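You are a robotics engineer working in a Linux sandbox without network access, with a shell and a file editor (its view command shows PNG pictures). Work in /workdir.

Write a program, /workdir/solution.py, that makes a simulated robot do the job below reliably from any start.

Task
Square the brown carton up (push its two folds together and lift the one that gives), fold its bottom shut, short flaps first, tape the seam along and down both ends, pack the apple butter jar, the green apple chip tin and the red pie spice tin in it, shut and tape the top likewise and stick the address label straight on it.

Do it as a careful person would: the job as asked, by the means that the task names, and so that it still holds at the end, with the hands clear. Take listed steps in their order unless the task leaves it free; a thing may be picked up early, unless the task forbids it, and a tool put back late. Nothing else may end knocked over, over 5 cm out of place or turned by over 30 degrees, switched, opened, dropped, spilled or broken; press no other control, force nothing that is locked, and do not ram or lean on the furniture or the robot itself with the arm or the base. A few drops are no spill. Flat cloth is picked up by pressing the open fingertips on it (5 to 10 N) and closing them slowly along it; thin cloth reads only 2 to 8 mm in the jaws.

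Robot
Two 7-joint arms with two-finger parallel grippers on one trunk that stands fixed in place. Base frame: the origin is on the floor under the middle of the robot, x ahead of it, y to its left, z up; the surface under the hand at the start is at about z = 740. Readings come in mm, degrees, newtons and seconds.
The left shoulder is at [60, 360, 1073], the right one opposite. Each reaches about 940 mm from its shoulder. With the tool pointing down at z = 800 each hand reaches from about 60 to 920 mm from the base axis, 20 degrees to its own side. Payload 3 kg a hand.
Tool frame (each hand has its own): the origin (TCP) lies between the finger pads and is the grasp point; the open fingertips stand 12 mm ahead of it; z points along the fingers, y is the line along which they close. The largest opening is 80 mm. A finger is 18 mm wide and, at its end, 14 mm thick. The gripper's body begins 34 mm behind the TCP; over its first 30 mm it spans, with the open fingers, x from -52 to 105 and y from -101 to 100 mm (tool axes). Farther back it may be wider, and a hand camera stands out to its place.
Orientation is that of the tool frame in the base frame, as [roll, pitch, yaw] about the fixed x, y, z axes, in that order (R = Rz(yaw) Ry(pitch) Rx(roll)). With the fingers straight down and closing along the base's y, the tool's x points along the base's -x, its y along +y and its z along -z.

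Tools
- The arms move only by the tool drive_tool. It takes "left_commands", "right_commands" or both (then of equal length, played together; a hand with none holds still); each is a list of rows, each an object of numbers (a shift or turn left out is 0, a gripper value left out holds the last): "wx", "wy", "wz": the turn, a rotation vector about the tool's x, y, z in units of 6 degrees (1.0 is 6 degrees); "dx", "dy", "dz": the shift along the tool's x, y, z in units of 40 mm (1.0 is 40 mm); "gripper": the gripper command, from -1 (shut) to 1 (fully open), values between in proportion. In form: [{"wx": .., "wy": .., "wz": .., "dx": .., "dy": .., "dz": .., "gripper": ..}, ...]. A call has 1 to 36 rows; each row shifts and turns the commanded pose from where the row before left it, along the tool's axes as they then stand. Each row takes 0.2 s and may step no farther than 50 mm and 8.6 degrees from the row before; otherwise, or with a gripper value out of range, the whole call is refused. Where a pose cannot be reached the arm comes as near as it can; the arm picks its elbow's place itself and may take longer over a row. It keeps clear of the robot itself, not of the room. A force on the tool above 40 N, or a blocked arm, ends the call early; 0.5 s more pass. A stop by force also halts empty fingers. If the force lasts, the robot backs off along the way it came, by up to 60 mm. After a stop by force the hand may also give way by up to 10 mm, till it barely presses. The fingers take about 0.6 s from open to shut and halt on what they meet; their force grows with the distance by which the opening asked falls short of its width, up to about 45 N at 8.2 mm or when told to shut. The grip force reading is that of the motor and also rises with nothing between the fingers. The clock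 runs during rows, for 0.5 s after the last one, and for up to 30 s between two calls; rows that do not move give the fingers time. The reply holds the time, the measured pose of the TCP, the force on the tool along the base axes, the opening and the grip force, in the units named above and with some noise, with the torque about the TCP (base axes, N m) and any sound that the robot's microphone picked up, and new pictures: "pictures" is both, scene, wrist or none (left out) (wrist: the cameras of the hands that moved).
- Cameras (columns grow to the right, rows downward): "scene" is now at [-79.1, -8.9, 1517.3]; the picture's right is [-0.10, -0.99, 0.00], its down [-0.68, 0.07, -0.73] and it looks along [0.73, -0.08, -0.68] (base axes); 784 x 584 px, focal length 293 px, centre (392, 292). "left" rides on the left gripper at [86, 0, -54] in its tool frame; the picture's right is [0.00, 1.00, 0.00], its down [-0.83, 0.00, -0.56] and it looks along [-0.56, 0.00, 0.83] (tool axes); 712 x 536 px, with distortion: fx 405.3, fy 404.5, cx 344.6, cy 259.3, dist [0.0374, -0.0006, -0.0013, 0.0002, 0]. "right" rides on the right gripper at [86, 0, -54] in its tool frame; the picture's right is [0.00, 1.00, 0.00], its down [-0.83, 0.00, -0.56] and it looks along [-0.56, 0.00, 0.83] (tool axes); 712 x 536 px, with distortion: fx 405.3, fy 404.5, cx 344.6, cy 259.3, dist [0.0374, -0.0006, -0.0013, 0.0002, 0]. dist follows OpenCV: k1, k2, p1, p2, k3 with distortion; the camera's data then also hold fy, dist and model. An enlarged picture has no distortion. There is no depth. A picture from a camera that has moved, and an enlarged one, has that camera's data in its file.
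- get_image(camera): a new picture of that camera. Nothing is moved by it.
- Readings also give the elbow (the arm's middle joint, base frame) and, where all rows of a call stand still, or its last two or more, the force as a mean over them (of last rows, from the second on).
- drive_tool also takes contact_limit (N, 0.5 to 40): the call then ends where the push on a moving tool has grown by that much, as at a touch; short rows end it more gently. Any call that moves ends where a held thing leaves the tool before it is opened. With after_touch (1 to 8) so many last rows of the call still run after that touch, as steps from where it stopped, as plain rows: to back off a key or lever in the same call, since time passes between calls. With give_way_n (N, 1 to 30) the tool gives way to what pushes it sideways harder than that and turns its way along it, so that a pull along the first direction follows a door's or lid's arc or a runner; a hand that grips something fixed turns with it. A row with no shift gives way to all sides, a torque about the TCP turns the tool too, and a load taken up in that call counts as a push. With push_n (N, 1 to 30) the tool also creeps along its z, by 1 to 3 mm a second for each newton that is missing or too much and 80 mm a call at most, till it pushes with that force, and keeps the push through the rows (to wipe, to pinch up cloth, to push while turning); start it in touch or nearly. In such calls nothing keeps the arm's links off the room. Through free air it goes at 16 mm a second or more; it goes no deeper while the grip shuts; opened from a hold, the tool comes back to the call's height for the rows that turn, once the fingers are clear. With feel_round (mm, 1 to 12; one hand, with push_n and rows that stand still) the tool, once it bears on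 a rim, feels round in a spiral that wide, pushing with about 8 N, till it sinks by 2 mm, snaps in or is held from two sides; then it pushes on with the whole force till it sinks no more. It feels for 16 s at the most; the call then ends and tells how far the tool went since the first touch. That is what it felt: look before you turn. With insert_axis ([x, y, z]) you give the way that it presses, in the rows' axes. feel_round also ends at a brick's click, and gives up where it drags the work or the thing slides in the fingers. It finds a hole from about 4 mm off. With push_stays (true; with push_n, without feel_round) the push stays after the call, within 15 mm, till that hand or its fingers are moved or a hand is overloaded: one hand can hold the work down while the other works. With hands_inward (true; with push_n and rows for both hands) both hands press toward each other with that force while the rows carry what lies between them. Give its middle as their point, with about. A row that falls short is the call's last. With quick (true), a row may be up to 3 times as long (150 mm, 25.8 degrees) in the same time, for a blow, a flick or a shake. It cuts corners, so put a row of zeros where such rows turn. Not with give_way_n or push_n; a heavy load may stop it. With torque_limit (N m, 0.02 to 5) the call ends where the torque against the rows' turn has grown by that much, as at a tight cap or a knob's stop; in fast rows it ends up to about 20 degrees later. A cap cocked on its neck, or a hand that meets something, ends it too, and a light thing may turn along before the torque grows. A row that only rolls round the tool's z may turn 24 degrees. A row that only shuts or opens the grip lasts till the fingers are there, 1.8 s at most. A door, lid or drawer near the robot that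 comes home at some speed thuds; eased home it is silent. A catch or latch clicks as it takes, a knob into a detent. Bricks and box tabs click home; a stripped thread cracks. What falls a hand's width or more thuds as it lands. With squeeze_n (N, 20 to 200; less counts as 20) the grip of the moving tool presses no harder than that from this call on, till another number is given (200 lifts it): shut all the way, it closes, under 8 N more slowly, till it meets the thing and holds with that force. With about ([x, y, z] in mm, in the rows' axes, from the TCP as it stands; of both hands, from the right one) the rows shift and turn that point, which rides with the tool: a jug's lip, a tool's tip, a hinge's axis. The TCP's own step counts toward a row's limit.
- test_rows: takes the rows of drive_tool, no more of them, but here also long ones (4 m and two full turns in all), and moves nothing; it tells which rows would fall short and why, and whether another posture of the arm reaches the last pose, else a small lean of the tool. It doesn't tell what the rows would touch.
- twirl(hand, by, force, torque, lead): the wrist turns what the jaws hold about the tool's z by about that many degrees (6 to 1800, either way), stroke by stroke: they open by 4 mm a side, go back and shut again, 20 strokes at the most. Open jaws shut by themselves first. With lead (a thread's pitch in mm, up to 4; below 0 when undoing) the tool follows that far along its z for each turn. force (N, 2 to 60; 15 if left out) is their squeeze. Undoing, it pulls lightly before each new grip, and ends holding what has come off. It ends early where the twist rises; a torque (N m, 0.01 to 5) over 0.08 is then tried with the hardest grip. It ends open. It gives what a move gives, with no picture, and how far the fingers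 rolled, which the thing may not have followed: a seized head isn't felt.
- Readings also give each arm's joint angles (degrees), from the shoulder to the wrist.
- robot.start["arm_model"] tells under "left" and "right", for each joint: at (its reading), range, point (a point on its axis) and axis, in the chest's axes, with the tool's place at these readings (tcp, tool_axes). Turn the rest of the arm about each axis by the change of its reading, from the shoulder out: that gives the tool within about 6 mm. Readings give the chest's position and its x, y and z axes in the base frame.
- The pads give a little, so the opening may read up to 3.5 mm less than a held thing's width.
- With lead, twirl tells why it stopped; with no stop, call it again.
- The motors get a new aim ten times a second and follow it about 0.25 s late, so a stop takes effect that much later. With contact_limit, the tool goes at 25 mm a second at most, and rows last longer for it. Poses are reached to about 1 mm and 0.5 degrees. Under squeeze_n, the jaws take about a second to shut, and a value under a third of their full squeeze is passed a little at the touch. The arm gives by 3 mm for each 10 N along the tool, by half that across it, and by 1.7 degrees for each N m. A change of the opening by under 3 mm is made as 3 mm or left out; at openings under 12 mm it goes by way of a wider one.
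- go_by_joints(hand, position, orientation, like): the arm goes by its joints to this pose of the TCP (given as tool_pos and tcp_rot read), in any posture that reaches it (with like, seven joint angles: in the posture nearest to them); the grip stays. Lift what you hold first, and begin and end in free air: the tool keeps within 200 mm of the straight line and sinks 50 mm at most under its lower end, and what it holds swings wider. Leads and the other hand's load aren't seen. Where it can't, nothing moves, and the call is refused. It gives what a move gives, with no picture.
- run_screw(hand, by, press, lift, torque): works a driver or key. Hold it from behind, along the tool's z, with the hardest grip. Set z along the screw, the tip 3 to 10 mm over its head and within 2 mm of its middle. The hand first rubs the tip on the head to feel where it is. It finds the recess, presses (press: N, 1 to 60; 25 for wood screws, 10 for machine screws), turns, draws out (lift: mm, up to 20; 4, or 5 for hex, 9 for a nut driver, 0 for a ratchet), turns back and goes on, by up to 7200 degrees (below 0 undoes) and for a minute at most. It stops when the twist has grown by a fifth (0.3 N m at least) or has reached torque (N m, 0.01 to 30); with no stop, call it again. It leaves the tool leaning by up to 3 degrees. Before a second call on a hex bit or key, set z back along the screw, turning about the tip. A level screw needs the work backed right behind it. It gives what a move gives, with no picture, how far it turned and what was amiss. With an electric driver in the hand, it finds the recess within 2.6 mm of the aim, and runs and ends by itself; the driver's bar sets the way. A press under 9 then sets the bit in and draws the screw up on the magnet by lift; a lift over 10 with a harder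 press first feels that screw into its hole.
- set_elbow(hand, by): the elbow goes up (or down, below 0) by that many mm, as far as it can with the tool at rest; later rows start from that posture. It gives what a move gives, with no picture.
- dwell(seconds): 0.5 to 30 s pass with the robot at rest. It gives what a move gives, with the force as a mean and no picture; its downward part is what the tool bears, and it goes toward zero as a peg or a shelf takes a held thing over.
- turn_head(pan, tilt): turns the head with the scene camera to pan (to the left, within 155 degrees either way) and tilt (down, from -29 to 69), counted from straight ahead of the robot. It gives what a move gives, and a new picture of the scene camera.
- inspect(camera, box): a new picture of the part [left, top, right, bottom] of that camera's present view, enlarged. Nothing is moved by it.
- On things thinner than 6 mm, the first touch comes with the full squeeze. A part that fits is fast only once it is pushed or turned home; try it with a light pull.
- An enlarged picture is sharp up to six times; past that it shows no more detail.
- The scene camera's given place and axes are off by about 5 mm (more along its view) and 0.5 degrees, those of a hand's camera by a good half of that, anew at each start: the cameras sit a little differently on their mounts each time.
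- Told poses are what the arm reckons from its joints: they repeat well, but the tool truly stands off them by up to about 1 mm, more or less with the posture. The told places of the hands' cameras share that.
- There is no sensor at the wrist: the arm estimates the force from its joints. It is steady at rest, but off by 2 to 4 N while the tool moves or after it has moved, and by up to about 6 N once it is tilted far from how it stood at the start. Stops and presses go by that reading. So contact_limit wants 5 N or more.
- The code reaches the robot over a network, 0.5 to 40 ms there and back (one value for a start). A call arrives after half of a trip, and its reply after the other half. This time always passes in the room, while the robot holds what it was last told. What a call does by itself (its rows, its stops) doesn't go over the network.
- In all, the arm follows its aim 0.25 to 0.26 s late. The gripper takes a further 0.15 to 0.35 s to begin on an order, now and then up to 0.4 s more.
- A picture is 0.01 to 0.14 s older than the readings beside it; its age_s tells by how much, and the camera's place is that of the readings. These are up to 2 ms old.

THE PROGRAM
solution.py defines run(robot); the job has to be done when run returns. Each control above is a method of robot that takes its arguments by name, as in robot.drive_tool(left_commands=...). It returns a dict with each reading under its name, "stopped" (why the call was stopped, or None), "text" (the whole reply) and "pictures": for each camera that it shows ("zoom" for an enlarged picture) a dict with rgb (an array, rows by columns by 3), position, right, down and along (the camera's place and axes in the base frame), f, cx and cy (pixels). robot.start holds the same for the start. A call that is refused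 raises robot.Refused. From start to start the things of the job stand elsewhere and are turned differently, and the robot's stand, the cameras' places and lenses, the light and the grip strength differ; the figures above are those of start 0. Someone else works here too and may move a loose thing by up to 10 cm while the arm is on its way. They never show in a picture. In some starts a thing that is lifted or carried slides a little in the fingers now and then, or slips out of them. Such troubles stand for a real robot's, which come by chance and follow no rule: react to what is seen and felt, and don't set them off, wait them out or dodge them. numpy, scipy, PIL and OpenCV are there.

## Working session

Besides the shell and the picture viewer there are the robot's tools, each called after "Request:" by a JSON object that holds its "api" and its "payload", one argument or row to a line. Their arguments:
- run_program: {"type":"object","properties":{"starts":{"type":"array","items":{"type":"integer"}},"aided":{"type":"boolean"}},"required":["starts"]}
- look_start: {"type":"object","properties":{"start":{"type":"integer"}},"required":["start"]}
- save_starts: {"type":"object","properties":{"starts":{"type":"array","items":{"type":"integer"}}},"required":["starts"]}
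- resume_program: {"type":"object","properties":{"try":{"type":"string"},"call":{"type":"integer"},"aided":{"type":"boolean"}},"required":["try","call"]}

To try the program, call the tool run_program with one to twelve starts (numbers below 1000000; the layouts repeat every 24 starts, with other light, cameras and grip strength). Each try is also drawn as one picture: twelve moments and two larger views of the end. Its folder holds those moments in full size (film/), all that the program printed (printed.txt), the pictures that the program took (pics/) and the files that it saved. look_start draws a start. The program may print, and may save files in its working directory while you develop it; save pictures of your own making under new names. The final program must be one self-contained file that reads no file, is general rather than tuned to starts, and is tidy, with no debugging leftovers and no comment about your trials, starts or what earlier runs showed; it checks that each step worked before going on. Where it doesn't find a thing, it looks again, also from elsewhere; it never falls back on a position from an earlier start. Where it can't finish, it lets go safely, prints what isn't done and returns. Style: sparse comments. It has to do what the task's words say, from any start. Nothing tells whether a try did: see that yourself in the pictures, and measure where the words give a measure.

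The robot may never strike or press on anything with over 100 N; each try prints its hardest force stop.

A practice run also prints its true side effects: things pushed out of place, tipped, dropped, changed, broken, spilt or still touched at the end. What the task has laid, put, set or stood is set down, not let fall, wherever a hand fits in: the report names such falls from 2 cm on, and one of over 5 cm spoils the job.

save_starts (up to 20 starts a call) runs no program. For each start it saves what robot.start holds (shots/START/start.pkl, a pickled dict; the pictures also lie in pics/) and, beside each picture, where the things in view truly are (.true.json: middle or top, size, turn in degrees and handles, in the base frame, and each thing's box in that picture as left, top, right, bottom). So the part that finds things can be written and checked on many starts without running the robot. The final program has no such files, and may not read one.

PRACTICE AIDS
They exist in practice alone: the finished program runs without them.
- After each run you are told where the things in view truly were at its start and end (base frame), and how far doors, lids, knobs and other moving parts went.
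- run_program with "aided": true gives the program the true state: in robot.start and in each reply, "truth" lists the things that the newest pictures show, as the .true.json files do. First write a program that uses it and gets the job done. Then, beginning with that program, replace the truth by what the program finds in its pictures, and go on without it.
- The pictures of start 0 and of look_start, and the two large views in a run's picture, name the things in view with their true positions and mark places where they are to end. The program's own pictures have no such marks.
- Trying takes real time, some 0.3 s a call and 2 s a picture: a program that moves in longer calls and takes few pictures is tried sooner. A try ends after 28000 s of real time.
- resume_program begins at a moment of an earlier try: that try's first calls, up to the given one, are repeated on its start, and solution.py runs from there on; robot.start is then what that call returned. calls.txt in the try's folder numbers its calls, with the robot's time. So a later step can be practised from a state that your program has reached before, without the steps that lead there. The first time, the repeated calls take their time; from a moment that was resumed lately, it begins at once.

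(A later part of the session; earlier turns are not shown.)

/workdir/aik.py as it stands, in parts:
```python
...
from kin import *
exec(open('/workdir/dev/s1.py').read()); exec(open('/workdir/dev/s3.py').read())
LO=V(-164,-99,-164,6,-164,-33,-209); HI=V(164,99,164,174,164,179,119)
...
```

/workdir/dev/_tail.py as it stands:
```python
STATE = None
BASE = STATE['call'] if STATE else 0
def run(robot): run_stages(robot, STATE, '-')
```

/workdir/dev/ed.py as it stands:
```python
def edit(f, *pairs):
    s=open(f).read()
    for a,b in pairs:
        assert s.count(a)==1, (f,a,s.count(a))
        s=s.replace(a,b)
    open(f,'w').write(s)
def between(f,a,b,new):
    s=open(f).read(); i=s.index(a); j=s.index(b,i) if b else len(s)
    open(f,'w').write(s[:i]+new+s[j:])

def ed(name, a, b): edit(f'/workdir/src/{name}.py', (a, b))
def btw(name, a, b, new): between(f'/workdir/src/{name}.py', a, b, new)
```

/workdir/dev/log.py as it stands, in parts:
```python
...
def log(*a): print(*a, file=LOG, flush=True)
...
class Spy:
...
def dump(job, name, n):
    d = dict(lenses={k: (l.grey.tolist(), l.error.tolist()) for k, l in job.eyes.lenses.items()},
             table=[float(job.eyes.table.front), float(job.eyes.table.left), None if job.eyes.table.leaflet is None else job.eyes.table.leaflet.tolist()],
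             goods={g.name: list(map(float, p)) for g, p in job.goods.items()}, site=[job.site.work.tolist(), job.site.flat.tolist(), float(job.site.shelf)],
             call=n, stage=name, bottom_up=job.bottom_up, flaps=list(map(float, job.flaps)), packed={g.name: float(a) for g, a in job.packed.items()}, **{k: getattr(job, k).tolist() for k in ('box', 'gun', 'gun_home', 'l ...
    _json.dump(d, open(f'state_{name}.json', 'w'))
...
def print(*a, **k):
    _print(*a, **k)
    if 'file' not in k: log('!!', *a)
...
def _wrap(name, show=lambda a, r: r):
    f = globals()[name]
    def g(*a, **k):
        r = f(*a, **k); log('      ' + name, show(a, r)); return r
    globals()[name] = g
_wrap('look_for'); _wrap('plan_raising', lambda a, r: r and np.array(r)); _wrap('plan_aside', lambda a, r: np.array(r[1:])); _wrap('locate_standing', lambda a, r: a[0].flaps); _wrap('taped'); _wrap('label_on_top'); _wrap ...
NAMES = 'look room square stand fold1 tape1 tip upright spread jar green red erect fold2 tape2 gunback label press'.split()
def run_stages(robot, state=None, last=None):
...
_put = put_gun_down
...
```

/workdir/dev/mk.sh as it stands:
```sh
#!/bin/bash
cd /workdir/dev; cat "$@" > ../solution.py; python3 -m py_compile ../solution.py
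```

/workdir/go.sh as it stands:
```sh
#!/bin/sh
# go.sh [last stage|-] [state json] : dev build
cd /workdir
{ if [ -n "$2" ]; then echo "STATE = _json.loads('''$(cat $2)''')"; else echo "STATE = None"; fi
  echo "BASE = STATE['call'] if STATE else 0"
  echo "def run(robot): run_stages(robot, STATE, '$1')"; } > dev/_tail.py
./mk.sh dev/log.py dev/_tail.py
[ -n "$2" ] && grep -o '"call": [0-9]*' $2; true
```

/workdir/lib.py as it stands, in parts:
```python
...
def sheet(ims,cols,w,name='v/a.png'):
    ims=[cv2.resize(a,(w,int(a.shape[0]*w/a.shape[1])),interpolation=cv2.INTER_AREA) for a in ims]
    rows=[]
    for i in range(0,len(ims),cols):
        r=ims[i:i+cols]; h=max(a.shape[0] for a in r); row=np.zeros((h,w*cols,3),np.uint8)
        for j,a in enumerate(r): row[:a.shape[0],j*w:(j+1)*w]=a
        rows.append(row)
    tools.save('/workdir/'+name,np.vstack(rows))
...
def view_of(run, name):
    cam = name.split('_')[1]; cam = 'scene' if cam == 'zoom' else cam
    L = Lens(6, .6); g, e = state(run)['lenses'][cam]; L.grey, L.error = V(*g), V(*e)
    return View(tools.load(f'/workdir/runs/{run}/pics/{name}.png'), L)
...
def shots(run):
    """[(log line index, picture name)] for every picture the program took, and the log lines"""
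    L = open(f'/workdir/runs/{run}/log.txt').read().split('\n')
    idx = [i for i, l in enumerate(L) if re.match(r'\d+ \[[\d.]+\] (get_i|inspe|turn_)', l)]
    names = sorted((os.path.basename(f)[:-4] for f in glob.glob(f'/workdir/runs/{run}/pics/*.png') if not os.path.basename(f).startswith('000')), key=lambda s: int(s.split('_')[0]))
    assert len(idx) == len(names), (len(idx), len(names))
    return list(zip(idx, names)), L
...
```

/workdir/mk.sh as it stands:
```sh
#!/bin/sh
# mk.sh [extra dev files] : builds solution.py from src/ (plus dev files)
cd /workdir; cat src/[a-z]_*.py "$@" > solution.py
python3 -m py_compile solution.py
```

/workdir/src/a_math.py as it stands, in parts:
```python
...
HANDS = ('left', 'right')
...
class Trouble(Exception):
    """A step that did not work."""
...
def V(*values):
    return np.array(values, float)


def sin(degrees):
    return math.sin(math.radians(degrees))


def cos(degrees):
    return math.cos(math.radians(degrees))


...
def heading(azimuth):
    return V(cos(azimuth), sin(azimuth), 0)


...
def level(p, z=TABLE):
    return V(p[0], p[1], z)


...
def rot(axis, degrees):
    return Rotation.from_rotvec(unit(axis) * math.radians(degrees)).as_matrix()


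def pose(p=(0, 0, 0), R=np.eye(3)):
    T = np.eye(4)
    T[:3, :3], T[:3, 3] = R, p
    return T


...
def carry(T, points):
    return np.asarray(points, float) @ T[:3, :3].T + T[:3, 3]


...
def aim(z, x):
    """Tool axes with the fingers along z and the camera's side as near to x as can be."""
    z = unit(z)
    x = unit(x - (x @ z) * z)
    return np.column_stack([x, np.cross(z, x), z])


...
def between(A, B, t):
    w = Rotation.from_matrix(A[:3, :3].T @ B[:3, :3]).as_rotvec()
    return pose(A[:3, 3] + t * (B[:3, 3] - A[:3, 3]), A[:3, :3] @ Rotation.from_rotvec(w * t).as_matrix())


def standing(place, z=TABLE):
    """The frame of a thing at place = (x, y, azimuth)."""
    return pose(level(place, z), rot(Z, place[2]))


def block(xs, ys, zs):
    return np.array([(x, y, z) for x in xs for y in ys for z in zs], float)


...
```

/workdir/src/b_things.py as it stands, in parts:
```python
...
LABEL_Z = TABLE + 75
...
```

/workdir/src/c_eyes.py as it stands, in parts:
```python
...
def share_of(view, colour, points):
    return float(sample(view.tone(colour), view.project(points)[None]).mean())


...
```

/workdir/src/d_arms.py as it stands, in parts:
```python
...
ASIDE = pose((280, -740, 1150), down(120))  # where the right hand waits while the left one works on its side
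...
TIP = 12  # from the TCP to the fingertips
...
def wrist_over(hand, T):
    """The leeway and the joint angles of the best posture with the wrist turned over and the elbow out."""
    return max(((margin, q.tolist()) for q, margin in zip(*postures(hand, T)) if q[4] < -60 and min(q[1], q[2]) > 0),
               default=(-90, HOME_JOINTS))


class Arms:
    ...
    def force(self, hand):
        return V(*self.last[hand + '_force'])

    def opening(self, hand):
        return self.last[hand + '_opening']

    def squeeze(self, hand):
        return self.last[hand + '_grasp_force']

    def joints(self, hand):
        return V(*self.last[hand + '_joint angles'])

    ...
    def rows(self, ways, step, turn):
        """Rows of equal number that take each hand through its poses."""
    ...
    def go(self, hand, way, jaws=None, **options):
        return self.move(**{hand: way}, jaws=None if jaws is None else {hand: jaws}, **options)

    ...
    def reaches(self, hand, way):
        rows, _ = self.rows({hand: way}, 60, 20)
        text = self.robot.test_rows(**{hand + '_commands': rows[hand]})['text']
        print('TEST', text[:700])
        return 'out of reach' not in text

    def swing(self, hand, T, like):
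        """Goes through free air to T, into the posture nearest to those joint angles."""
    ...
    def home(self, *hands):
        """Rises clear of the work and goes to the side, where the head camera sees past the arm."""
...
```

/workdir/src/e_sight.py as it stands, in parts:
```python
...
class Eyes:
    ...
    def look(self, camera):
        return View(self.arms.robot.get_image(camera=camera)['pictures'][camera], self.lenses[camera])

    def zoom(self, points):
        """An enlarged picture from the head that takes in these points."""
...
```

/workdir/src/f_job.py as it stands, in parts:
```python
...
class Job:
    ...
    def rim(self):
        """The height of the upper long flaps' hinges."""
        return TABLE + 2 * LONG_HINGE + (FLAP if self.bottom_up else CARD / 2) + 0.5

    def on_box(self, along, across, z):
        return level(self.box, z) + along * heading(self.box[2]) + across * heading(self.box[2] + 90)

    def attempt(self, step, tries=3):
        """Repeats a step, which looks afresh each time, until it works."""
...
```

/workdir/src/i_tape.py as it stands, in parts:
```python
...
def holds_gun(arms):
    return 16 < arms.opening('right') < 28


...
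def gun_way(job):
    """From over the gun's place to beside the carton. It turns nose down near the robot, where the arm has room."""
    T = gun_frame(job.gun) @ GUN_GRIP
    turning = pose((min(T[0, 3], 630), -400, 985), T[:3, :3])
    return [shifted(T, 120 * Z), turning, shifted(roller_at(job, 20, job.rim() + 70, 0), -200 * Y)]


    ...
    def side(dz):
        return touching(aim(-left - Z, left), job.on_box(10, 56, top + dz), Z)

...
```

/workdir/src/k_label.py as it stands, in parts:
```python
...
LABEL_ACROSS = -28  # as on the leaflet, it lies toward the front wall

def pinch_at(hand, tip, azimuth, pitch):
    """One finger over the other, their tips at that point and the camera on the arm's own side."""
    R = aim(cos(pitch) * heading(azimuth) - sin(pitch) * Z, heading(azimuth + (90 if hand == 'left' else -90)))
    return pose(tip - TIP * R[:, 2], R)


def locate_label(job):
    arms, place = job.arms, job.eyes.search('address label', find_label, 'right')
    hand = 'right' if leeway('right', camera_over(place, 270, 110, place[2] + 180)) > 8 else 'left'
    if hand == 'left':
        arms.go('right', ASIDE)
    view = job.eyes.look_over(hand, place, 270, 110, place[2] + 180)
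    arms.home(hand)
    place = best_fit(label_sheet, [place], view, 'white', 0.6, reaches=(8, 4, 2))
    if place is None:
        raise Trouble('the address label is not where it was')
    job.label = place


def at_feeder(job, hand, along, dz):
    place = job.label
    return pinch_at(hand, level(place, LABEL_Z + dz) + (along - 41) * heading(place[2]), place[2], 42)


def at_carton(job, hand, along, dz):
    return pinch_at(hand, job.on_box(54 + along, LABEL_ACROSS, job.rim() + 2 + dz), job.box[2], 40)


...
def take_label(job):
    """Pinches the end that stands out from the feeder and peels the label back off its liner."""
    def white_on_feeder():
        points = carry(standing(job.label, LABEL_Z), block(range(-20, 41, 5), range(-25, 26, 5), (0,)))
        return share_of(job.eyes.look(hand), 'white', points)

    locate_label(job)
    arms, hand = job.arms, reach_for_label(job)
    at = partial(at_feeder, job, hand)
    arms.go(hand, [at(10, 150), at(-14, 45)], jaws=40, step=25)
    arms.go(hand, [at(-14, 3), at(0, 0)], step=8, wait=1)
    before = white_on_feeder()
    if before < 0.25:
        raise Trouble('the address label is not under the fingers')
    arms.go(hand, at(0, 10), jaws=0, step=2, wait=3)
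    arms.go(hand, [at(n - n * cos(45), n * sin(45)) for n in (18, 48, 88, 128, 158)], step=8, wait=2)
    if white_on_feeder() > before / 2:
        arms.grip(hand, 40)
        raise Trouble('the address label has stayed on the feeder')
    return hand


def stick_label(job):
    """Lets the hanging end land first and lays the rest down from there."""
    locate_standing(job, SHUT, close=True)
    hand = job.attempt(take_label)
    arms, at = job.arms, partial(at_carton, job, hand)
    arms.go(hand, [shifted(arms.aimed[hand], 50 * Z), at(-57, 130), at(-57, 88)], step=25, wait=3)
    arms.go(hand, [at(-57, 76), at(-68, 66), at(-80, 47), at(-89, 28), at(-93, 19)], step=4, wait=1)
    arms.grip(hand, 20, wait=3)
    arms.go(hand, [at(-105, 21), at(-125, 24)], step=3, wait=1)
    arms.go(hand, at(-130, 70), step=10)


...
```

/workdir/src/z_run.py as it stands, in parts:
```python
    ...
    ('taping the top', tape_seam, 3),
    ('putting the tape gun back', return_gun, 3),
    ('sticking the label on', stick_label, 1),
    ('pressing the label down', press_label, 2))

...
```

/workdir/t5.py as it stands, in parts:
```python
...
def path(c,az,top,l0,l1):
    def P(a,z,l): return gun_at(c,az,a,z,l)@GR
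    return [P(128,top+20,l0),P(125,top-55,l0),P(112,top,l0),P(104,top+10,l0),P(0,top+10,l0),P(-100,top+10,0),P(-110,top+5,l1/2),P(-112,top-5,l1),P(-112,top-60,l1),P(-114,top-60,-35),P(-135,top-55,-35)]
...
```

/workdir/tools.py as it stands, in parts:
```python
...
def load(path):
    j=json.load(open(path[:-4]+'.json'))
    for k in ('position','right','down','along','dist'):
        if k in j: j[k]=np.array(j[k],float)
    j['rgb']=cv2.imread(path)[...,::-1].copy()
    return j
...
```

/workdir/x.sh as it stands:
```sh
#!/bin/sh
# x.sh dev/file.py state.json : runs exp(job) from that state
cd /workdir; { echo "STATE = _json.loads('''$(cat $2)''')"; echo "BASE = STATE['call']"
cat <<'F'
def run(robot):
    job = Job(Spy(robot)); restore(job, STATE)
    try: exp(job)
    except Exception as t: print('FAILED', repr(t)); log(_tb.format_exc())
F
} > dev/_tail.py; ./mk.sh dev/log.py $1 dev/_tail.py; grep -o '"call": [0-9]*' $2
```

Request:
{"api": "run_program", "payload": {
  "starts": [9,23],
  "aided": true
}}

```text
start 9: the program ran to its end; ended at 72 s after 45 calls; force stops 0; side effects: none; picture: runs/071_start9/film.png
truly, at the start (base frame, mm): brown carton middle [608.0, 5.0, 742.0], turned -96.0 degrees; apple butter jar middle [306.0, -37.0, 773.0], turned 36.0 degrees; brown carton inside top [564.0, 9.0, 813.0], turned -96.0 degrees; green apple chip tin middle [480.0, 324.0, 775.0], turned -75.0 degrees; red pie spice tin middle [359.0, 152.0, 767.0], turned -9.0 degrees; address label middle [331.0, -328.0, 815.0], turned -113.0 degrees; brown carton back bottom flap middle [508.0, -126.0, 751.0], turned to 0.0 degrees (shut 90.0, open 0.0); label feeder middle [355.0, -338.0, 777.0], turned -113.0 degrees; brown carton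 back wall middle [594.0, -134.0, 751.0], turned to 178.0 degrees (shut 90.0, open 0.0); brown carton back top flap middle [680.0, -143.0, 751.0], turned to 0.0 degrees (shut 90.0, open 0.0); brown carton left bottom flap middle [529.0, 43.0, 748.0], turned to 0.0 degrees (shut 90.0, open 0.0); brown carton left wall middle [611.0, 35.0, 748.0], turned to 2.0 degrees (shut 90.0, open 0.0); brown carton front bottom flap middle [522.0, 14.0, 742.0], turned to 0.0 degrees (shut 90.0, open 0.0); brown carton left top flap middle [693.0, 26.0, 748.0], turned to 0.0 degrees (shut 90.0, open 0.0); brown carton front top flap middle [694.0, -4.0, 742.0], turned to 0.0 degrees (shut 90.0, open 0.0); red tape gun middle [539.0, -530.0, 769.0], turned 4.0 degrees
truly, at the end (base frame, mm): apple butter jar middle [306.0, -37.0, 773.0], turned 36.0 degrees; brown carton inside top [564.0, 9.0, 813.0], turned -96.0 degrees; green apple chip tin middle [480.0, 324.0, 775.0], turned -75.0 degrees; red pie spice tin middle [359.0, 152.0, 767.0], turned -9.0 degrees; address label middle [331.0, -328.0, 815.0], turned -113.0 degrees; label feeder middle [355.0, -338.0, 777.0], turned -113.0 degrees; red tape gun middle [539.0, -530.0, 769.0], turned 4.0 degrees; brown carton right bottom flap middle [509.0, -156.0, 744.0], turned to -0.0 degrees (shut 90.0, open 0.0); brown carton right wall middle [591.0, -165.0, 744.0], turned to 2.0 degrees (shut 90.0, open 0.0); brown carton back bottom flap middle [508.0, -126.0, 751.0], turned to 0.0 degrees (shut 90.0, open 0.0)
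truly, parts that move: brown carton back bottom flap turns from 90 (shut) to 0 (open) degrees: 0 at the start, 0 to 0 on the way, 0 at the end; brown carton back wall turns from 90 (shut) to 0 (open) degrees: 178 at the start, 178 to 178 on the way, 178 at the end; brown carton back top flap turns from 90 (shut) to 0 (open) degrees: 0 at the start, 0 to 0 on the way, 0 at the end; brown carton left bottom flap turns from 90 (shut) to 0 (open) degrees: 0 at the start, 0 to 0 on the way, 0 at the end; brown carton left wall turns from 90 (shut) to 0 (open) degrees: 2 at the start, 2 to 2 on the way, 2 at the end; brown carton front bottom flap turns from 90 (shut) to 0 (open) degrees: 0 at the start, 0 to 0 on the way, 0 at the end; brown carton left top flap turns from 90 (shut) to 0 (open) degrees: 0 at the start, 0 to 0 on the way, 0 at the end; brown carton front top flap turns from 90 (shut) to 0 (open) degrees: 0 at the start, 0 to 0 on the way, 0 at the end
[523.  80.  10.] [ 331.4 -326.8  -23.1]
Trying again: neither hand gets at the address label
Trying again: neither hand gets at the address label
FAILED Trouble('neither hand gets at the address label')

start 23: the program ran to its end; ended at 49 s after 34 calls; force stops 0; side effects: parcel label is still touched; picture: runs/071_start23/film.png
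truly, at the start (base frame, mm): brown carton middle [709.0, 43.0, 742.0], turned -78.0 degrees; apple butter jar middle [865.0, 303.0, 773.0], turned 65.0 degrees; brown carton inside top [666.0, 34.0, 813.0], turned -78.0 degrees; green apple chip tin middle [765.0, 343.0, 775.0], turned -168.0 degrees; red pie spice tin middle [555.0, 189.0, 767.0], turned -149.0 degrees; address label middle [632.0, -300.0, 815.0], turned -89.0 degrees; brown carton back bottom flap middle [654.0, -112.0, 751.0], turned to 0.0 degrees (shut 90.0, open 0.0); label feeder middle [658.0, -300.0, 777.0], turned -89.0 degrees; brown carton left bottom flap middle [622.0, 55.0, 748.0], turned to 0.0 degrees (shut 90.0, open 0.0); brown carton front bottom flap middle [625.0, 25.0, 742.0], turned to 0.0 degrees (shut 90.0, open 0.0); brown carton back wall middle [739.0, -93.0, 751.0], turned to 178.0 degrees (shut 90.0, open 0.0); brown carton left wall middle [703.0, 73.0, 748.0], turned to 2.0 degrees (shut 90.0, open 0.0); brown carton left top flap middle [783.0, 90.0, 748.0], turned to 0.0 degrees (shut 90.0, open 0.0); brown carton back top flap middle [823.0, -75.0, 751.0], turned to 0.0 degrees (shut 90.0, open 0.0)
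truly, at the end (base frame, mm): brown carton inside top [666.0, 34.0, 813.0], turned -78.0 degrees; green apple chip tin middle [765.0, 343.0, 775.0], turned -168.0 degrees; red pie spice tin middle [555.0, 189.0, 767.0], turned -149.0 degrees; address label middle [632.0, -18.0, 903.0], turned -88.0 degrees; brown carton front bottom flap middle [625.0, 25.0, 742.0], turned to 0.0 degrees (shut 90.0, open 0.0); brown carton left bottom flap middle [622.0, 55.0, 748.0], turned to 0.0 degrees (shut 90.0, open 0.0); brown carton back bottom flap middle [654.0, -112.0, 751.0], turned to 0.0 degrees (shut 90.0, open 0.0); brown carton left wall middle [703.0, 73.0, 748.0], turned to 2.0 degrees (shut 90.0, open 0.0); brown carton right bottom flap middle [665.0, -140.0, 744.0], turned to -0.0 degrees (shut 90.0, open 0.0); brown carton back wall middle [739.0, -93.0, 751.0], turned to 178.0 degrees (shut 90.0, open 0.0); brown carton left top flap middle [783.0, 90.0, 748.0], turned to 0.0 degrees (shut 90.0, open 0.0); brown carton back top flap middle [823.0, -75.0, 751.0], turned to 0.0 degrees (shut 90.0, open 0.0); label feeder middle [658.0, -300.0, 777.0], turned -89.0 degrees
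truly, parts that move: brown carton back bottom flap turns from 90 (shut) to 0 (open) degrees: 0 at the start, 0 to 0 on the way, 0 at the end; brown carton left bottom flap turns from 90 (shut) to 0 (open) degrees: 0 at the start, 0 to 0 on the way, 0 at the end; brown carton front bottom flap turns from 90 (shut) to 0 (open) degrees: 0 at the start, 0 to 0 on the way, 0 at the end; brown carton back wall turns from 90 (shut) to 0 (open) degrees: 178 at the start, 178 to 178 on the way, 178 at the end; brown carton left wall turns from 90 (shut) to 0 (open) degrees: 2 at the start, 2 to 2 on the way, 2 at the end; brown carton left top flap turns from 90 (shut) to 0 (open) degrees: 0 at the start, 0 to 0 on the way, 0 at the end; brown carton back top flap turns from 90 (shut) to 0 (open) degrees: 0 at the start, 0 to 0 on the way, 0 at the end; brown carton right bottom flap turns from 90 (shut) to 0 (open) degrees: -0 at the start, -0 to -0 on the way, -0 at the end
[610.  10.   1.] [ 632.1 -300.2    1. ]
TEST every row is in reach
left [ 30.5  20.8   7.1 117.5 -93.5  30.3  29.2]
TEST left hand would fall short: row 6, 7, 8, 9, 10, 11, 12 (row 6: the arm is stretched; short by 45.0 mm and 0.0 degrees; no clear posture reaches the last pose from here)
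```

```bash
cd /workdir; sed -n '19,40p' runs/071_start9/log.txt | cut -c1-150; cat > dev/x8.py <<'E'
def run(robot):
    job = Job(Spy(robot)); arms = job.arms
    job.box, job.bottom_up, job.label = V(523, 80, 10), False, V(331.4, -326.8, -23.1)
    arms.home()
    arms.go('right', ASIDE); print(arms.joints('right'))
    def way(hand, pitch=42, side=1, skew=0):
        out = []
        for along, dz in ((10, 150), (-14, 45), (-14, 3), (0, 0), (46, 112)):
            tip = level(job.label, LABEL_Z + dz) + (along - 41) * heading(job.label[2])
            R = aim(cos(pitch) * heading(job.label[2]) - sin(pitch) * Z, heading(job.label[2] + 90 * side))
            R = rot(sin(pitch) * heading(job.label[2]) + cos(pitch) * Z, skew) @ R
            out.append(pose(tip - TIP * R[:, 2], R))
        return out
    T = at_carton(job, 'left', -57, 150)
    arms.swing('left', T, wrist_over('left', T)[1]); print(arms.joints('left'))
    for pitch, skew in ((42, 0), (50, 0), (58, 0), (42, -15), (42, -30)):
        print(pitch, skew); arms.reaches('left', way('left', pitch, 1, skew))
    job.eyes.look('scene')
BASE=0
E
./mk.sh dev/log.py dev/x8.py
```

```text
      look_for [480.1 322.9]
18 [21.6] inspe search:791>zoom_across:753 right wall=2.0 [608.0, 5.0, 742.0] -96.0 0
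      look_for [358.  151.2]
!! [523.  80.  10.] [ 331.4 -326.8  -23.1]
19 [21.6] inspe search:791>zoom_across:753 right wall=2.0 [608.0, 5.0, 742.0] -96.0 0
20 [26.5] drive take_label:1824>locate_label:1781 |r p280.4,-740.3,1149.7 F0.1,-1.1,0.1 o80.0 g0 q-38,-23,-19,129,-8,73,7 
21 [31.4] drive locate_label:1782>look_over:756 |l p305.6,-317.4,955.7 F-2.0,-1.5,1.1 o80.0 g0 q41,45,41,80,-30,66,62 
22 [31.4] get_i locate_label:1782>look_over:757 right wall=2.0
23 [36.6] drive locate_label:1783>home:702 |l p449.5,449.3,1050.2 F-0.5,-1.1,0.2 o80.0 g0 q-18,-24,5,147,2,58,-15 
24 [37.3] drive take_label:1825>reach_for_label:1810 |r p281.0,-740.0,1150.0 F0.6,-0.4,-0.2 o80.0 g0 q-38,-23,-19,129,-8,73,7 
25 [39.8] drive reach_for_label:1814>home:702 |r p450.6,-449.4,1049.8 F-0.8,-0.2,-1.3 o80.0 g0 q-11,-24,-2,147,-1,58,-12 
!! Trying again: neither hand gets at the address label
26 [39.8] inspe search:791>zoom_across:753 right wall=2.0
27 [42.3] drive take_label:1824>locate_label:1781 |r p280.1,-740.7,1151.5 F0.1,0.3,-0.1 o80.0 g0 q-37,-23,-20,129,-8,72,7 
28 [47.2] drive locate_label:1782>look_over:756 |l p312.2,-318.6,958.3 F-2.2,-0.8,0.2 o80.0 g0 q40,45,41,79,-30,66,62 
29 [47.2] get_i locate_label:1782>look_over:757 right wall=2.0
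30 [52.5] drive locate_label:1783>home:702 |l p450.7,450.1,1049.4 F-2.1,-1.4,-0.5 o80.0 g0 q-18,-24,5,147,2,57,-15 
31 [53.2] drive take_label:1825>reach_for_label:1810 |r p280.2,-740.3,1150.6 F0.1,-0.3,0.0 o80.0 g0 q-37,-23,-20,130,-8,72,7 
32 [55.8] drive reach_for_label:1814>home:702 |r p449.8,-450.3,1049.5 F0.8,-0.4,-0.1 o80.0 g0 q-12,-24,-1,147,-1,57,-12 
!! Trying again: neither hand gets at the address label
33 [55.8] inspe search:791>zoom_across:753 right wall=2.0
34 [58.3] drive take_label:1824>locate_label:1781 |r p280.2,-740.2,1151.2 F0.7,0.5,-1.1 o80.0 g0 q-38,-23,-19,129,-8,73,7 
```

Request:
{"api": "run_program", "payload": {
  "starts": [9],
  "aided": true
}}

```text
start 9: the program ran to its end; ended at 8 s after 9 calls; force stops 0; side effects: none; picture: runs/072_start9/film.png
truly, at the start (base frame, mm): brown carton middle [608.0, 5.0, 742.0], turned -96.0 degrees; apple butter jar middle [306.0, -37.0, 773.0], turned 36.0 degrees; brown carton inside top [564.0, 9.0, 813.0], turned -96.0 degrees; green apple chip tin middle [480.0, 324.0, 775.0], turned -75.0 degrees; red pie spice tin middle [359.0, 152.0, 767.0], turned -9.0 degrees; address label middle [331.0, -328.0, 815.0], turned -113.0 degrees; brown carton back bottom flap middle [508.0, -126.0, 751.0], turned to 0.0 degrees (shut 90.0, open 0.0); label feeder middle [355.0, -338.0, 777.0], turned -113.0 degrees; brown carton back wall middle [594.0, -134.0, 751.0], turned to 178.0 degrees (shut 90.0, open 0.0); brown carton back top flap middle [680.0, -143.0, 751.0], turned to 0.0 degrees (shut 90.0, open 0.0); brown carton left bottom flap middle [529.0, 43.0, 748.0], turned to 0.0 degrees (shut 90.0, open 0.0); brown carton left wall middle [611.0, 35.0, 748.0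], turned to 2.0 degrees (shut 90.0, open 0.0); brown carton front bottom flap middle [522.0, 14.0, 742.0], turned to 0.0 degrees (shut 90.0, open 0.0); brown carton left top flap middle [693.0, 26.0, 748.0], turned to 0.0 degrees (shut 90.0, open 0.0); brown carton front top flap middle [694.0, -4.0, 742.0], turned to 0.0 degrees (shut 90.0, open 0.0); red tape gun middle [539.0, -530.0, 769.0], turned 4.0 degrees
truly, at the end (base frame, mm): brown carton middle [608.0, 5.0, 742.0], turned -96.0 degrees; apple butter jar middle [306.0, -37.0, 773.0], turned 36.0 degrees; brown carton inside top [564.0, 9.0, 813.0], turned -96.0 degrees; green apple chip tin middle [480.0, 324.0, 775.0], turned -75.0 degrees; red pie spice tin middle [359.0, 152.0, 767.0], turned -9.0 degrees; address label middle [331.0, -328.0, 815.0], turned -113.0 degrees; brown carton left bottom flap middle [529.0, 43.0, 748.0], turned to 0.0 degrees (shut 90.0, open 0.0); brown carton front bottom flap middle [522.0, 14.0, 742.0], turned to 0.0 degrees (shut 90.0, open 0.0); brown carton left wall middle [611.0, 35.0, 748.0], turned to 2.0 degrees (shut 90.0, open 0.0); brown carton back bottom flap middle [508.0, -126.0, 751.0], turned to 0.0 degrees (shut 90.0, open 0.0); brown carton left top flap middle [693.0, 26.0, 748.0], turned to 0.0 degrees (shut 90.0, open 0.0); brown carton front top flap middle [694.0, -4.0, 742.0], turned to 0.0 degrees (shut 90.0, open 0.0); brown carton back wall middle [594.0, -134.0, 751.0], turned to 178.0 degrees (shut 90.0, open 0.0); brown carton back top flap middle [680.0, -143.0, 751.0], turned to 0.0 degrees (shut 90.0, open 0.0); leaflet middle [837.0, -36.0, 873.0], turned -95.0 degrees
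truly, parts that move: brown carton back bottom flap turns from 90 (shut) to 0 (open) degrees: 0 at the start, 0 to 0 on the way, 0 at the end; brown carton back wall turns from 90 (shut) to 0 (open) degrees: 178 at the start, 178 to 178 on the way, 178 at the end; brown carton back top flap turns from 90 (shut) to 0 (open) degrees: 0 at the start, 0 to 0 on the way, 0 at the end; brown carton left bottom flap turns from 90 (shut) to 0 (open) degrees: 0 at the start, 0 to 0 on the way, 0 at the end; brown carton left wall turns from 90 (shut) to 0 (open) degrees: 2 at the start, 2 to 2 on the way, 2 at the end; brown carton front bottom flap turns from 90 (shut) to 0 (open) degrees: 0 at the start, 0 to 0 on the way, 0 at the end; brown carton left top flap turns from 90 (shut) to 0 (open) degrees: 0 at the start, 0 to 0 on the way, 0 at the end; brown carton front top flap turns from 90 (shut) to 0 (open) degrees: 0 at the start, 0 to 0 on the way, 0 at the end
[-30.2 -24.1 -25.7 129.3 -10.5  72.9   9. ]
[ -46.5   41.7   95.8  137.5 -103.1   72.8   25.3]
42 0
TEST left hand would fall short: row 7, 8, 9, 10, 11, 12, 13, 14, 15 (row 7: the arm would meet the other arm; short by 10.0 mm and 1.0 degrees; no clear posture reaches the last pose from here; it does with the tool turned by [6.0, 14.0, 0.0] degrees about the base axes)
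50 0
TEST left hand would fall short: row 8, 9, 10, 11, 12, 13, 14, 15 (row 8: the arm would meet the other arm; short by 42.0 mm and 3.0 degrees; no clear posture reaches the last pose from here; it does with the tool turned by [6.0, 14.0, 0.0] degrees about the base axes)
58 0
TEST left hand would fall short: row 9, 10, 11, 12, 13, 14 (row 9: the arm would meet the other arm; short by 52.0 mm and 0.0 degrees; another posture of the arm reaches the last pose)
42 -15
TEST every row is in reach
42 -30
TEST every row is in reach
```

```bash
cd /workdir; cat > /tmp/e.py <<'E'
import sys; sys.path.insert(0,'/workdir/dev')
from ed import *
ed('d_arms', """        text = self.robot.test_rows(**{hand + '_commands': rows[hand]})['text']
        print('TEST', text[:700])
        return 'out of reach' not in text
""", """        return 'fall short' not in self.robot.test_rows(**{hand + '_commands': rows[hand]})['text']
""")
btw('k_label', 'def pinch_at', 'def locate_label', '''# skew: how far the fingers are turned from the label's length, in the plane of their pads
Pinch = namedtuple('Pinch', 'hand skew')


def pinch_at(pinch, tip, azimuth, pitch):
    """One finger over the other, their tips at that point and the camera on the arm's own side."""
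    R = aim(cos(pitch) * heading(azimuth) - sin(pitch) * Z, heading(azimuth + (90 if pinch.hand == 'left' else -90)))
    R = rot(sin(pitch) * heading(azimuth) + cos(pitch) * Z, pinch.skew) @ R
    return pose(tip - TIP * R[:, 2], R)


''')
btw('k_label', 'def at_feeder', '    arms.go(hand, [at(10, 150), at(-14, 45)]', '''def at_feeder(job, pinch, along, dz):
    place = job.label
    return pinch_at(pinch, level(place, LABEL_Z + dz) + (along - 41) * heading(place[2]), place[2], 42)


def at_carton(job, pinch, along, dz):
    return pinch_at(pinch, job.on_box(54 + along, LABEL_ACROSS, job.rim() + 2 + dz), job.box[2], 40)


def choose_pinch(job):
    """Turns a wrist over above the carton, and finds a pinch in which it gets to the feeder and back."""
    def room_in_joints(hand):
        return wrist_over(hand, at_feeder(job, Pinch(hand, 0), -14, 0))[0]

    arms = job.arms
    for hand in sorted(HANDS, key=room_in_joints, reverse=True):
        with contextlib.suppress(OutOfReach):
            if hand == 'left':
                arms.go('right', ASIDE)
            T = at_carton(job, Pinch(hand, 0), -90, 165)
            arms.swing(hand, T, wrist_over(hand, T)[1])
            for pinch in (Pinch(hand, skew) for skew in (0, -8, -15, 8, 15, -22)):
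                way = [at_feeder(job, pinch, *leg) for leg in ((10, 150), (-24, 45), (-24, 0), (0, 0), (46, 112), (46, 162))]
                way += [at_carton(job, pinch, *leg) for leg in ((-57, 130), (-57, 76), (-93, 19), (-130, 24))]
                if arms.reaches(hand, way):
                    return pinch
        arms.home(hand)
    raise Trouble('neither hand gets at the address label')


def take_label(job):
    """Pinches the end that stands out from the feeder and peels the label back off its liner."""
    def white_on_feeder():
        points = carry(standing(job.label, LABEL_Z), block(range(-20, 41, 5), range(-25, 26, 5), (0,)))
        return share_of(job.eyes.look(hand), 'white', points)

    locate_label(job)
    pinch = choose_pinch(job)
    arms, hand, at = job.arms, pinch.hand, partial(at_feeder, job, pinch)
''')
ed('k_label', "        raise Trouble('the address label has stayed on the feeder')\n    return hand", "        raise Trouble('the address label has stayed on the feeder')\n    return pinch")
ed('k_label', """    hand = job.attempt(take_label)
    arms, at = job.arms, partial(at_carton, job, hand)
""", """    pinch = job.attempt(take_label)
    arms, hand, at = job.arms, pinch.hand, partial(at_carton, job, pinch)
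""")
ed('z_run', "    ('putting the tape gun back', return_gun, 3),\n", "")
ed('z_run', "    ('pressing the label down', press_label, 2))", "    ('pressing the label down', press_label, 2),\n    ('putting the tape gun back', return_gun, 3))")
edit('/workdir/dev/log.py', ("tape2 gunback label press'", "tape2 label press gunback'"), ("_wrap('look_for');", "_wrap('choose_pinch'); _wrap('look_for');"))
E
python3 /tmp/e.py; ./go.sh -
cat > t12.py <<'E'
from lib import *
ims=[]
for run,names in (('070_start0',['465_zoom','470_right','472_right']),):
    for n in names: ims.append(np.clip(view_of(run,n).rgb,0,255).astype(np.uint8))
S,L=shots('061_start1')
c=[(n,L[i][:60]) for i,n in S if 'search' in L[i]][-7:]
print(c)
for n in (c[-5][0],c[-3][0],c[-2][0]): ims.append(np.clip(view_of('061_start1',n).rgb,0,255).astype(np.uint8))
sheet(ims,3,520)
E
python3 t12.py
```

```text
[('493_right', '444 [914.0] get_i search:750>look_over:712 back T=40.1 front'), ('495_right', '446 [916.6] get_i search:750>look_over:712 back B=90.0 back '), ('498_zoom', '449 [922.0] inspe search:746>zoom_across:708  [648.0, -89.0,'), ('499_zoom', '450 [922.0] inspe search:746>zoom_across:708  [648.0, -89.0,'), ('501_right', '452 [924.4] get_i search:750>look_over:712  [648.0, -89.0, 7'), ('503_right', '454 [927.0] get_i search:750>look_over:712 back T=40.1 front'), ('505_right', '456 [929.5] get_i search:750>look_over:712 back B=90.0 back ')]
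```

View /workdir/v/a.png

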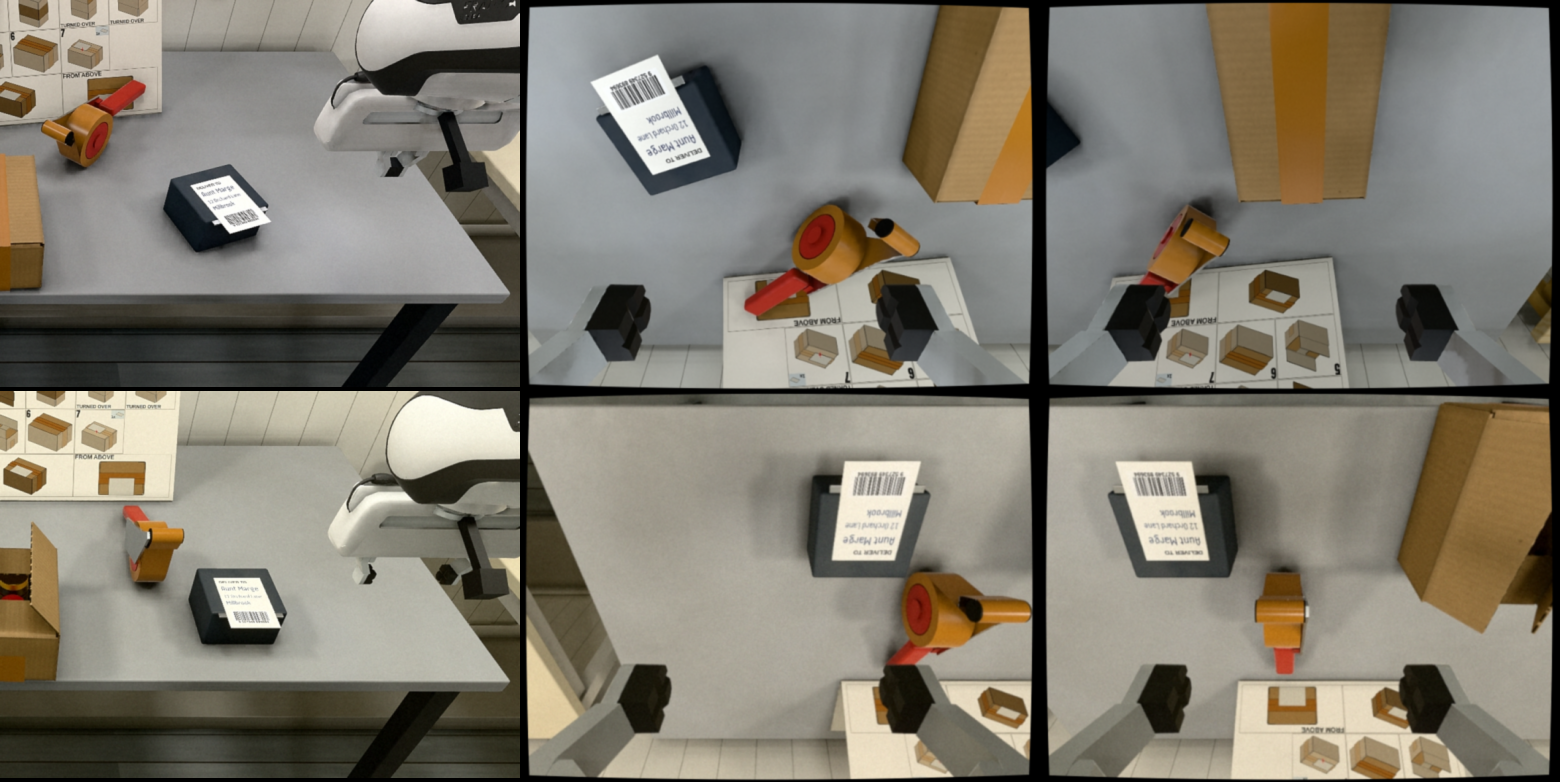

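```bash
cd /workdir; python3 - <<'E'
import json
d=json.load(open('runs/070_start0/state_fold2.json')); t=json.load(open('runs/070_start0/state_tape2.json'))
t['call']=401; t['stage']='tape2'; json.dump(t,open('dev/s_gun0.json','w')); print(t['gun'],t['gun_home'],t['box'])
E
cat > dev/x9.py <<'E'
def exp(job):
    arms = job.arms
    print(arms.opening('right'), arms.force('right'), arms.pose('right')[:3, 3])
    try: _put(job)
    finally:
        job.eyes.look('scene')
    print('put down')
E
./x.sh dev/x9.py dev/s_gun0.json
```

```text
[732.4237121237338, -530.9389146775908, -7.111346939404159] [732.4237121237338, -525.9389146775908, -7.111346939404159] [609.3221502199922, 12.736566509895457, 1.986464660000943]
"call": 401
```

Request:
{"api": "resume_program", "payload": {
  "try": "070_start0",
  "call": 401,
  "aided": true
}}

```text
start 0: the program ran to its end; ended at 886 s after 3 calls; force stops 0; side effects: none; picture: runs/073_start0/film.png
truly, at the start (base frame, mm): brown carton middle [646.0, -33.0, 742.0], turned -85.0 degrees; apple butter jar middle [726.0, 272.0, 773.0], turned 1.0 degrees; brown carton inside top [601.0, -38.0, 813.0], turned -85.0 degrees; green apple chip tin middle [732.0, 158.0, 775.0], turned -71.0 degrees; red pie spice tin middle [810.0, 46.0, 767.0], turned 113.0 degrees; address label middle [626.0, -371.0, 815.0], turned -71.0 degrees; brown carton back bottom flap middle [573.0, -181.0, 751.0], turned to 0.0 degrees (shut 90.0, open 0.0); label feeder middle [650.0, -362.0, 777.0], turned -71.0 degrees; brown carton back wall middle [659.0, -173.0, 751.0], turned to 178.0 degrees (shut 90.0, open 0.0); brown carton left bottom flap middle [561.0, -11.0, 748.0], turned to 0.0 degrees (shut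 90.0, open 0.0); brown carton left wall middle [643.0, -3.0, 748.0], turned to 2.0 degrees (shut 90.0, open 0.0); brown carton front bottom flap middle [560.0, -42.0, 742.0], turned to 0.0 degrees (shut 90.0, open 0.0); brown carton back top flap middle [745.0, -164.0, 751.0], turned to 0.0 degrees (shut 90.0, open 0.0); brown carton left top flap middle [725.0, 5.0, 748.0], turned to 0.0 degrees (shut 90.0, open 0.0); brown carton front top flap middle [731.0, -25.0, 742.0], turned to 0.0 degrees (shut 90.0, open 0.0)
truly, at the end (base frame, mm): brown carton middle [613.0, -59.0, 792.0], turned -178.0 degrees; apple butter jar middle [673.0, 12.0, 780.0], turned -5.0 degrees; brown carton inside top [610.0, 13.0, 748.0], turned -178.0 degrees; green apple chip tin middle [560.0, 9.0, 782.0], turned -98.0 degrees; red pie spice tin middle [618.0, 9.0, 771.0], turned 87.0 degrees; address label middle [626.0, -371.0, 815.0], turned -71.0 degrees; brown carton front top flap middle [611.0, -23.0, 843.0], turned to 90.1 degrees (shut 90.0, open 0.0); brown carton left top flap middle [676.0, 15.0, 839.0], turned to 89.8 degrees (shut 90.0, open 0.0); red tape gun middle [860.0, -222.0, 802.0], turned 142.0 degrees; label feeder middle [650.0, -362.0, 777.0], turned -71.0 degrees; brown carton right top flap middle [544.0, 11.0, 839.0], turned to 89.8 degrees (shut 90.0, open 0.0); brown carton back top flap middle [609.0, 49.0, 843.0], turned to 90.1 degrees (shut 90.0, open 0.0); brown carton left wall middle [712.0, 17.0, 792.0], turned to 89.9 degrees (shut 90.0, open 0.0); brown carton front bottom flap middle [611.0, -23.0, 742.0], turned to 90.0 degrees (shut 90.0, open 0.0); brown carton right wall middle [508.0, 9.0, 792.0], turned to 89.9 degrees (shut 90.0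, open 0.0); brown carton left bottom flap middle [676.0, 15.0, 745.0], turned to 89.7 degrees (shut 90.0, open 0.0)
truly, parts that move: brown carton back bottom flap turns from 90 (shut) to 0 (open) degrees: 0 at the start, -16.4 to 90.2 on the way, 90 at the end; brown carton back wall turns from 90 (shut) to 0 (open) degrees: 178 at the start, 45 to 178 on the way, 90.1 at the end; brown carton left bottom flap turns from 90 (shut) to 0 (open) degrees: 0 at the start, 0 to 111.9 on the way, 89.7 at the end; brown carton left wall turns from 90 (shut) to 0 (open) degrees: 2 at the start, 2 to 135 on the way, 89.9 at the end; brown carton front bottom flap turns from 90 (shut) to 0 (open) degrees: 0 at the start, -0.7 to 90.2 on the way, 90 at the end; brown carton back top flap turns from 90 (shut) to 0 (open) degrees: 0 at the start, -100 to 90.1 on the way, 90.1 at the end; brown carton left top flap turns from 90 (shut) to 0 (open) degrees: 0 at the start, -9.8 to 107.4 on the way, 89.8 at the end; brown carton front top flap turns from 90 (shut) to 0 (open) degrees: 0 at the start, -98.4 to 90.1 on the way, 90.1 at the end
22.1 [-2.7 -1.  -5.1] [ 581.9   17.3 1103.5]
FAILED Trouble('stopped in row 12 (right hand): the held thing left the tool; the commanded pose is now the measured one')
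```

```bash
cd /workdir; cat > dev/x9.py <<'E'
def exp(job):
    arms = job.arms
    way = gun_way(job)[::-1]
    A = arms.aimed['right']
    legs = [between(A, way[0], t) for t in (0.6, 1)] + [between(way[0], way[1], t) for t in np.arange(0.06, 0.55, 0.06)]
    for k, T in enumerate(legs):
        try: arms.go('right', T, step=25, turn=6)
        finally:
            if k % 2 == 1 or not holds_gun(arms):
                job.eyes.zoom(T[:3, 3] + block((-150, 150), (-150, 150), (-220, 130))); job.eyes.look('right')
            print(k, arms.opening('right'), arms.squeeze('right'), arms.force('right'), arms.pose('right')[:3, 3])
    print('still held')
E
./x.sh dev/x9.py dev/s_gun0.json
```

```text
"call": 401
```

Request:
{"api": "resume_program", "payload": {
  "try": "070_start0",
  "call": 401,
  "aided": true
}}

```text
start 0: the program ran to its end; ended at 896 s after 22 calls; force stops 0; side effects: parcel gun is still touched; picture: runs/074_start0/film.png
truly, at the start (base frame, mm): brown carton middle [646.0, -33.0, 742.0], turned -85.0 degrees; apple butter jar middle [726.0, 272.0, 773.0], turned 1.0 degrees; brown carton inside top [601.0, -38.0, 813.0], turned -85.0 degrees; green apple chip tin middle [732.0, 158.0, 775.0], turned -71.0 degrees; red pie spice tin middle [810.0, 46.0, 767.0], turned 113.0 degrees; address label middle [626.0, -371.0, 815.0], turned -71.0 degrees; brown carton back bottom flap middle [573.0, -181.0, 751.0], turned to 0.0 degrees (shut 90.0, open 0.0); label feeder middle [650.0, -362.0, 777.0], turned -71.0 degrees; brown carton back wall middle [659.0, -173.0, 751.0], turned to 178.0 degrees (shut 90.0, open 0.0); brown carton left bottom flap middle [561.0, -11.0, 748.0], turned to 0.0 degrees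 (shut 90.0, open 0.0); brown carton left wall middle [643.0, -3.0, 748.0], turned to 2.0 degrees (shut 90.0, open 0.0); brown carton front bottom flap middle [560.0, -42.0, 742.0], turned to 0.0 degrees (shut 90.0, open 0.0); brown carton back top flap middle [745.0, -164.0, 751.0], turned to 0.0 degrees (shut 90.0, open 0.0); brown carton left top flap middle [725.0, 5.0, 748.0], turned to 0.0 degrees (shut 90.0, open 0.0); brown carton front top flap middle [731.0, -25.0, 742.0], turned to 0.0 degrees (shut 90.0, open 0.0)
truly, at the end (base frame, mm): brown carton middle [613.0, -59.0, 792.0], turned -178.0 degrees; address label middle [626.0, -371.0, 815.0], turned -71.0 degrees; red tape gun middle [681.0, -305.0, 1020.0], turned -30.0 degrees; label feeder middle [650.0, -362.0, 777.0], turned -71.0 degrees; brown carton front top flap middle [611.0, -23.0, 843.0], turned to 90.1 degrees (shut 90.0, open 0.0); brown carton left top flap middle [676.0, 15.0, 839.0], turned to 89.8 degrees (shut 90.0, open 0.0); brown carton right top flap middle [544.0, 11.0, 839.0], turned to 89.8 degrees (shut 90.0, open 0.0); brown carton back top flap middle [609.0, 49.0, 843.0], turned to 90.1 degrees (shut 90.0, open 0.0); brown carton left wall middle [712.0, 17.0, 792.0], turned to 89.9 degrees (shut 90.0, open 0.0); brown carton right wall middle [508.0, 9.0, 792.0], turned to 89.9 degrees (shut 90.0, open 0.0)
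truly, parts that move: brown carton back bottom flap turns from 90 (shut) to 0 (open) degrees: 0 at the start, 0 to 90 on the way, 90 at the end; brown carton back wall turns from 90 (shut) to 0 (open) degrees: 178 at the start, 90.1 to 178 on the way, 90.1 at the end; brown carton left bottom flap turns from 90 (shut) to 0 (open) degrees: 0 at the start, 0 to 0 on the way, 0 at the end; brown carton left wall turns from 90 (shut) to 0 (open) degrees: 2 at the start, 2 to 89.9 on the way, 89.9 at the end; brown carton front bottom flap turns from 90 (shut) to 0 (open) degrees: 0 at the start, 0 to 0 on the way, 0 at the end; brown carton back top flap turns from 90 (shut) to 0 (open) degrees: 0 at the start, 0 to 90.1 on the way, 90.1 at the end; brown carton left top flap turns from 90 (shut) to 0 (open) degrees: 0 at the start, 0 to 89.8 on the way, 89.8 at the end; brown carton front top flap turns from 90 (shut) to 0 (open) degrees: 0 at the start, 0 to 90.1 on the way, 90.1 at the end
0 22.1 45.2 [-1.7 -0.7 -4.6] [ 630.7 -101.4 1096.8]
1 22.1 45.1 [-1.7 -1.1 -4.7] [ 662.3 -180.1 1091.6]
2 22.1 44.4 [-2.9 -0.3 -5.4] [ 660.5 -193.5 1084.7]
3 22.1 44.7 [-2.9 -1.4 -4.5] [ 658.5 -206.7 1077.8]
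4 22.1 45.1 [-3.  -0.2 -5.1] [ 656.3 -220.  1072.3]
5 22.1 45.3 [-2.4 -0.7 -4.8] [ 654.4 -233.3 1066.5]
6 22.1 44.6 [-2.5 -0.4 -4.9] [ 651.9 -246.5 1059.7]
7 22.1 44.6 [-2.4 -0.3 -4.4] [ 650.2 -259.1 1052.9]
8 22.1 45.3 [-2.2  0.4 -5.1] [ 648.2 -272.5 1046.4]
9 22.1 44.7 [-2.3 -0.2 -5.3] [ 646.5 -286.  1040.1]
10 22.1 44.9 [-2.4  0.  -4.4] [ 644.  -299.6 1033.7]
still held
```

```bash
cd /workdir; ./go.sh -
```

```text
(no output)
```

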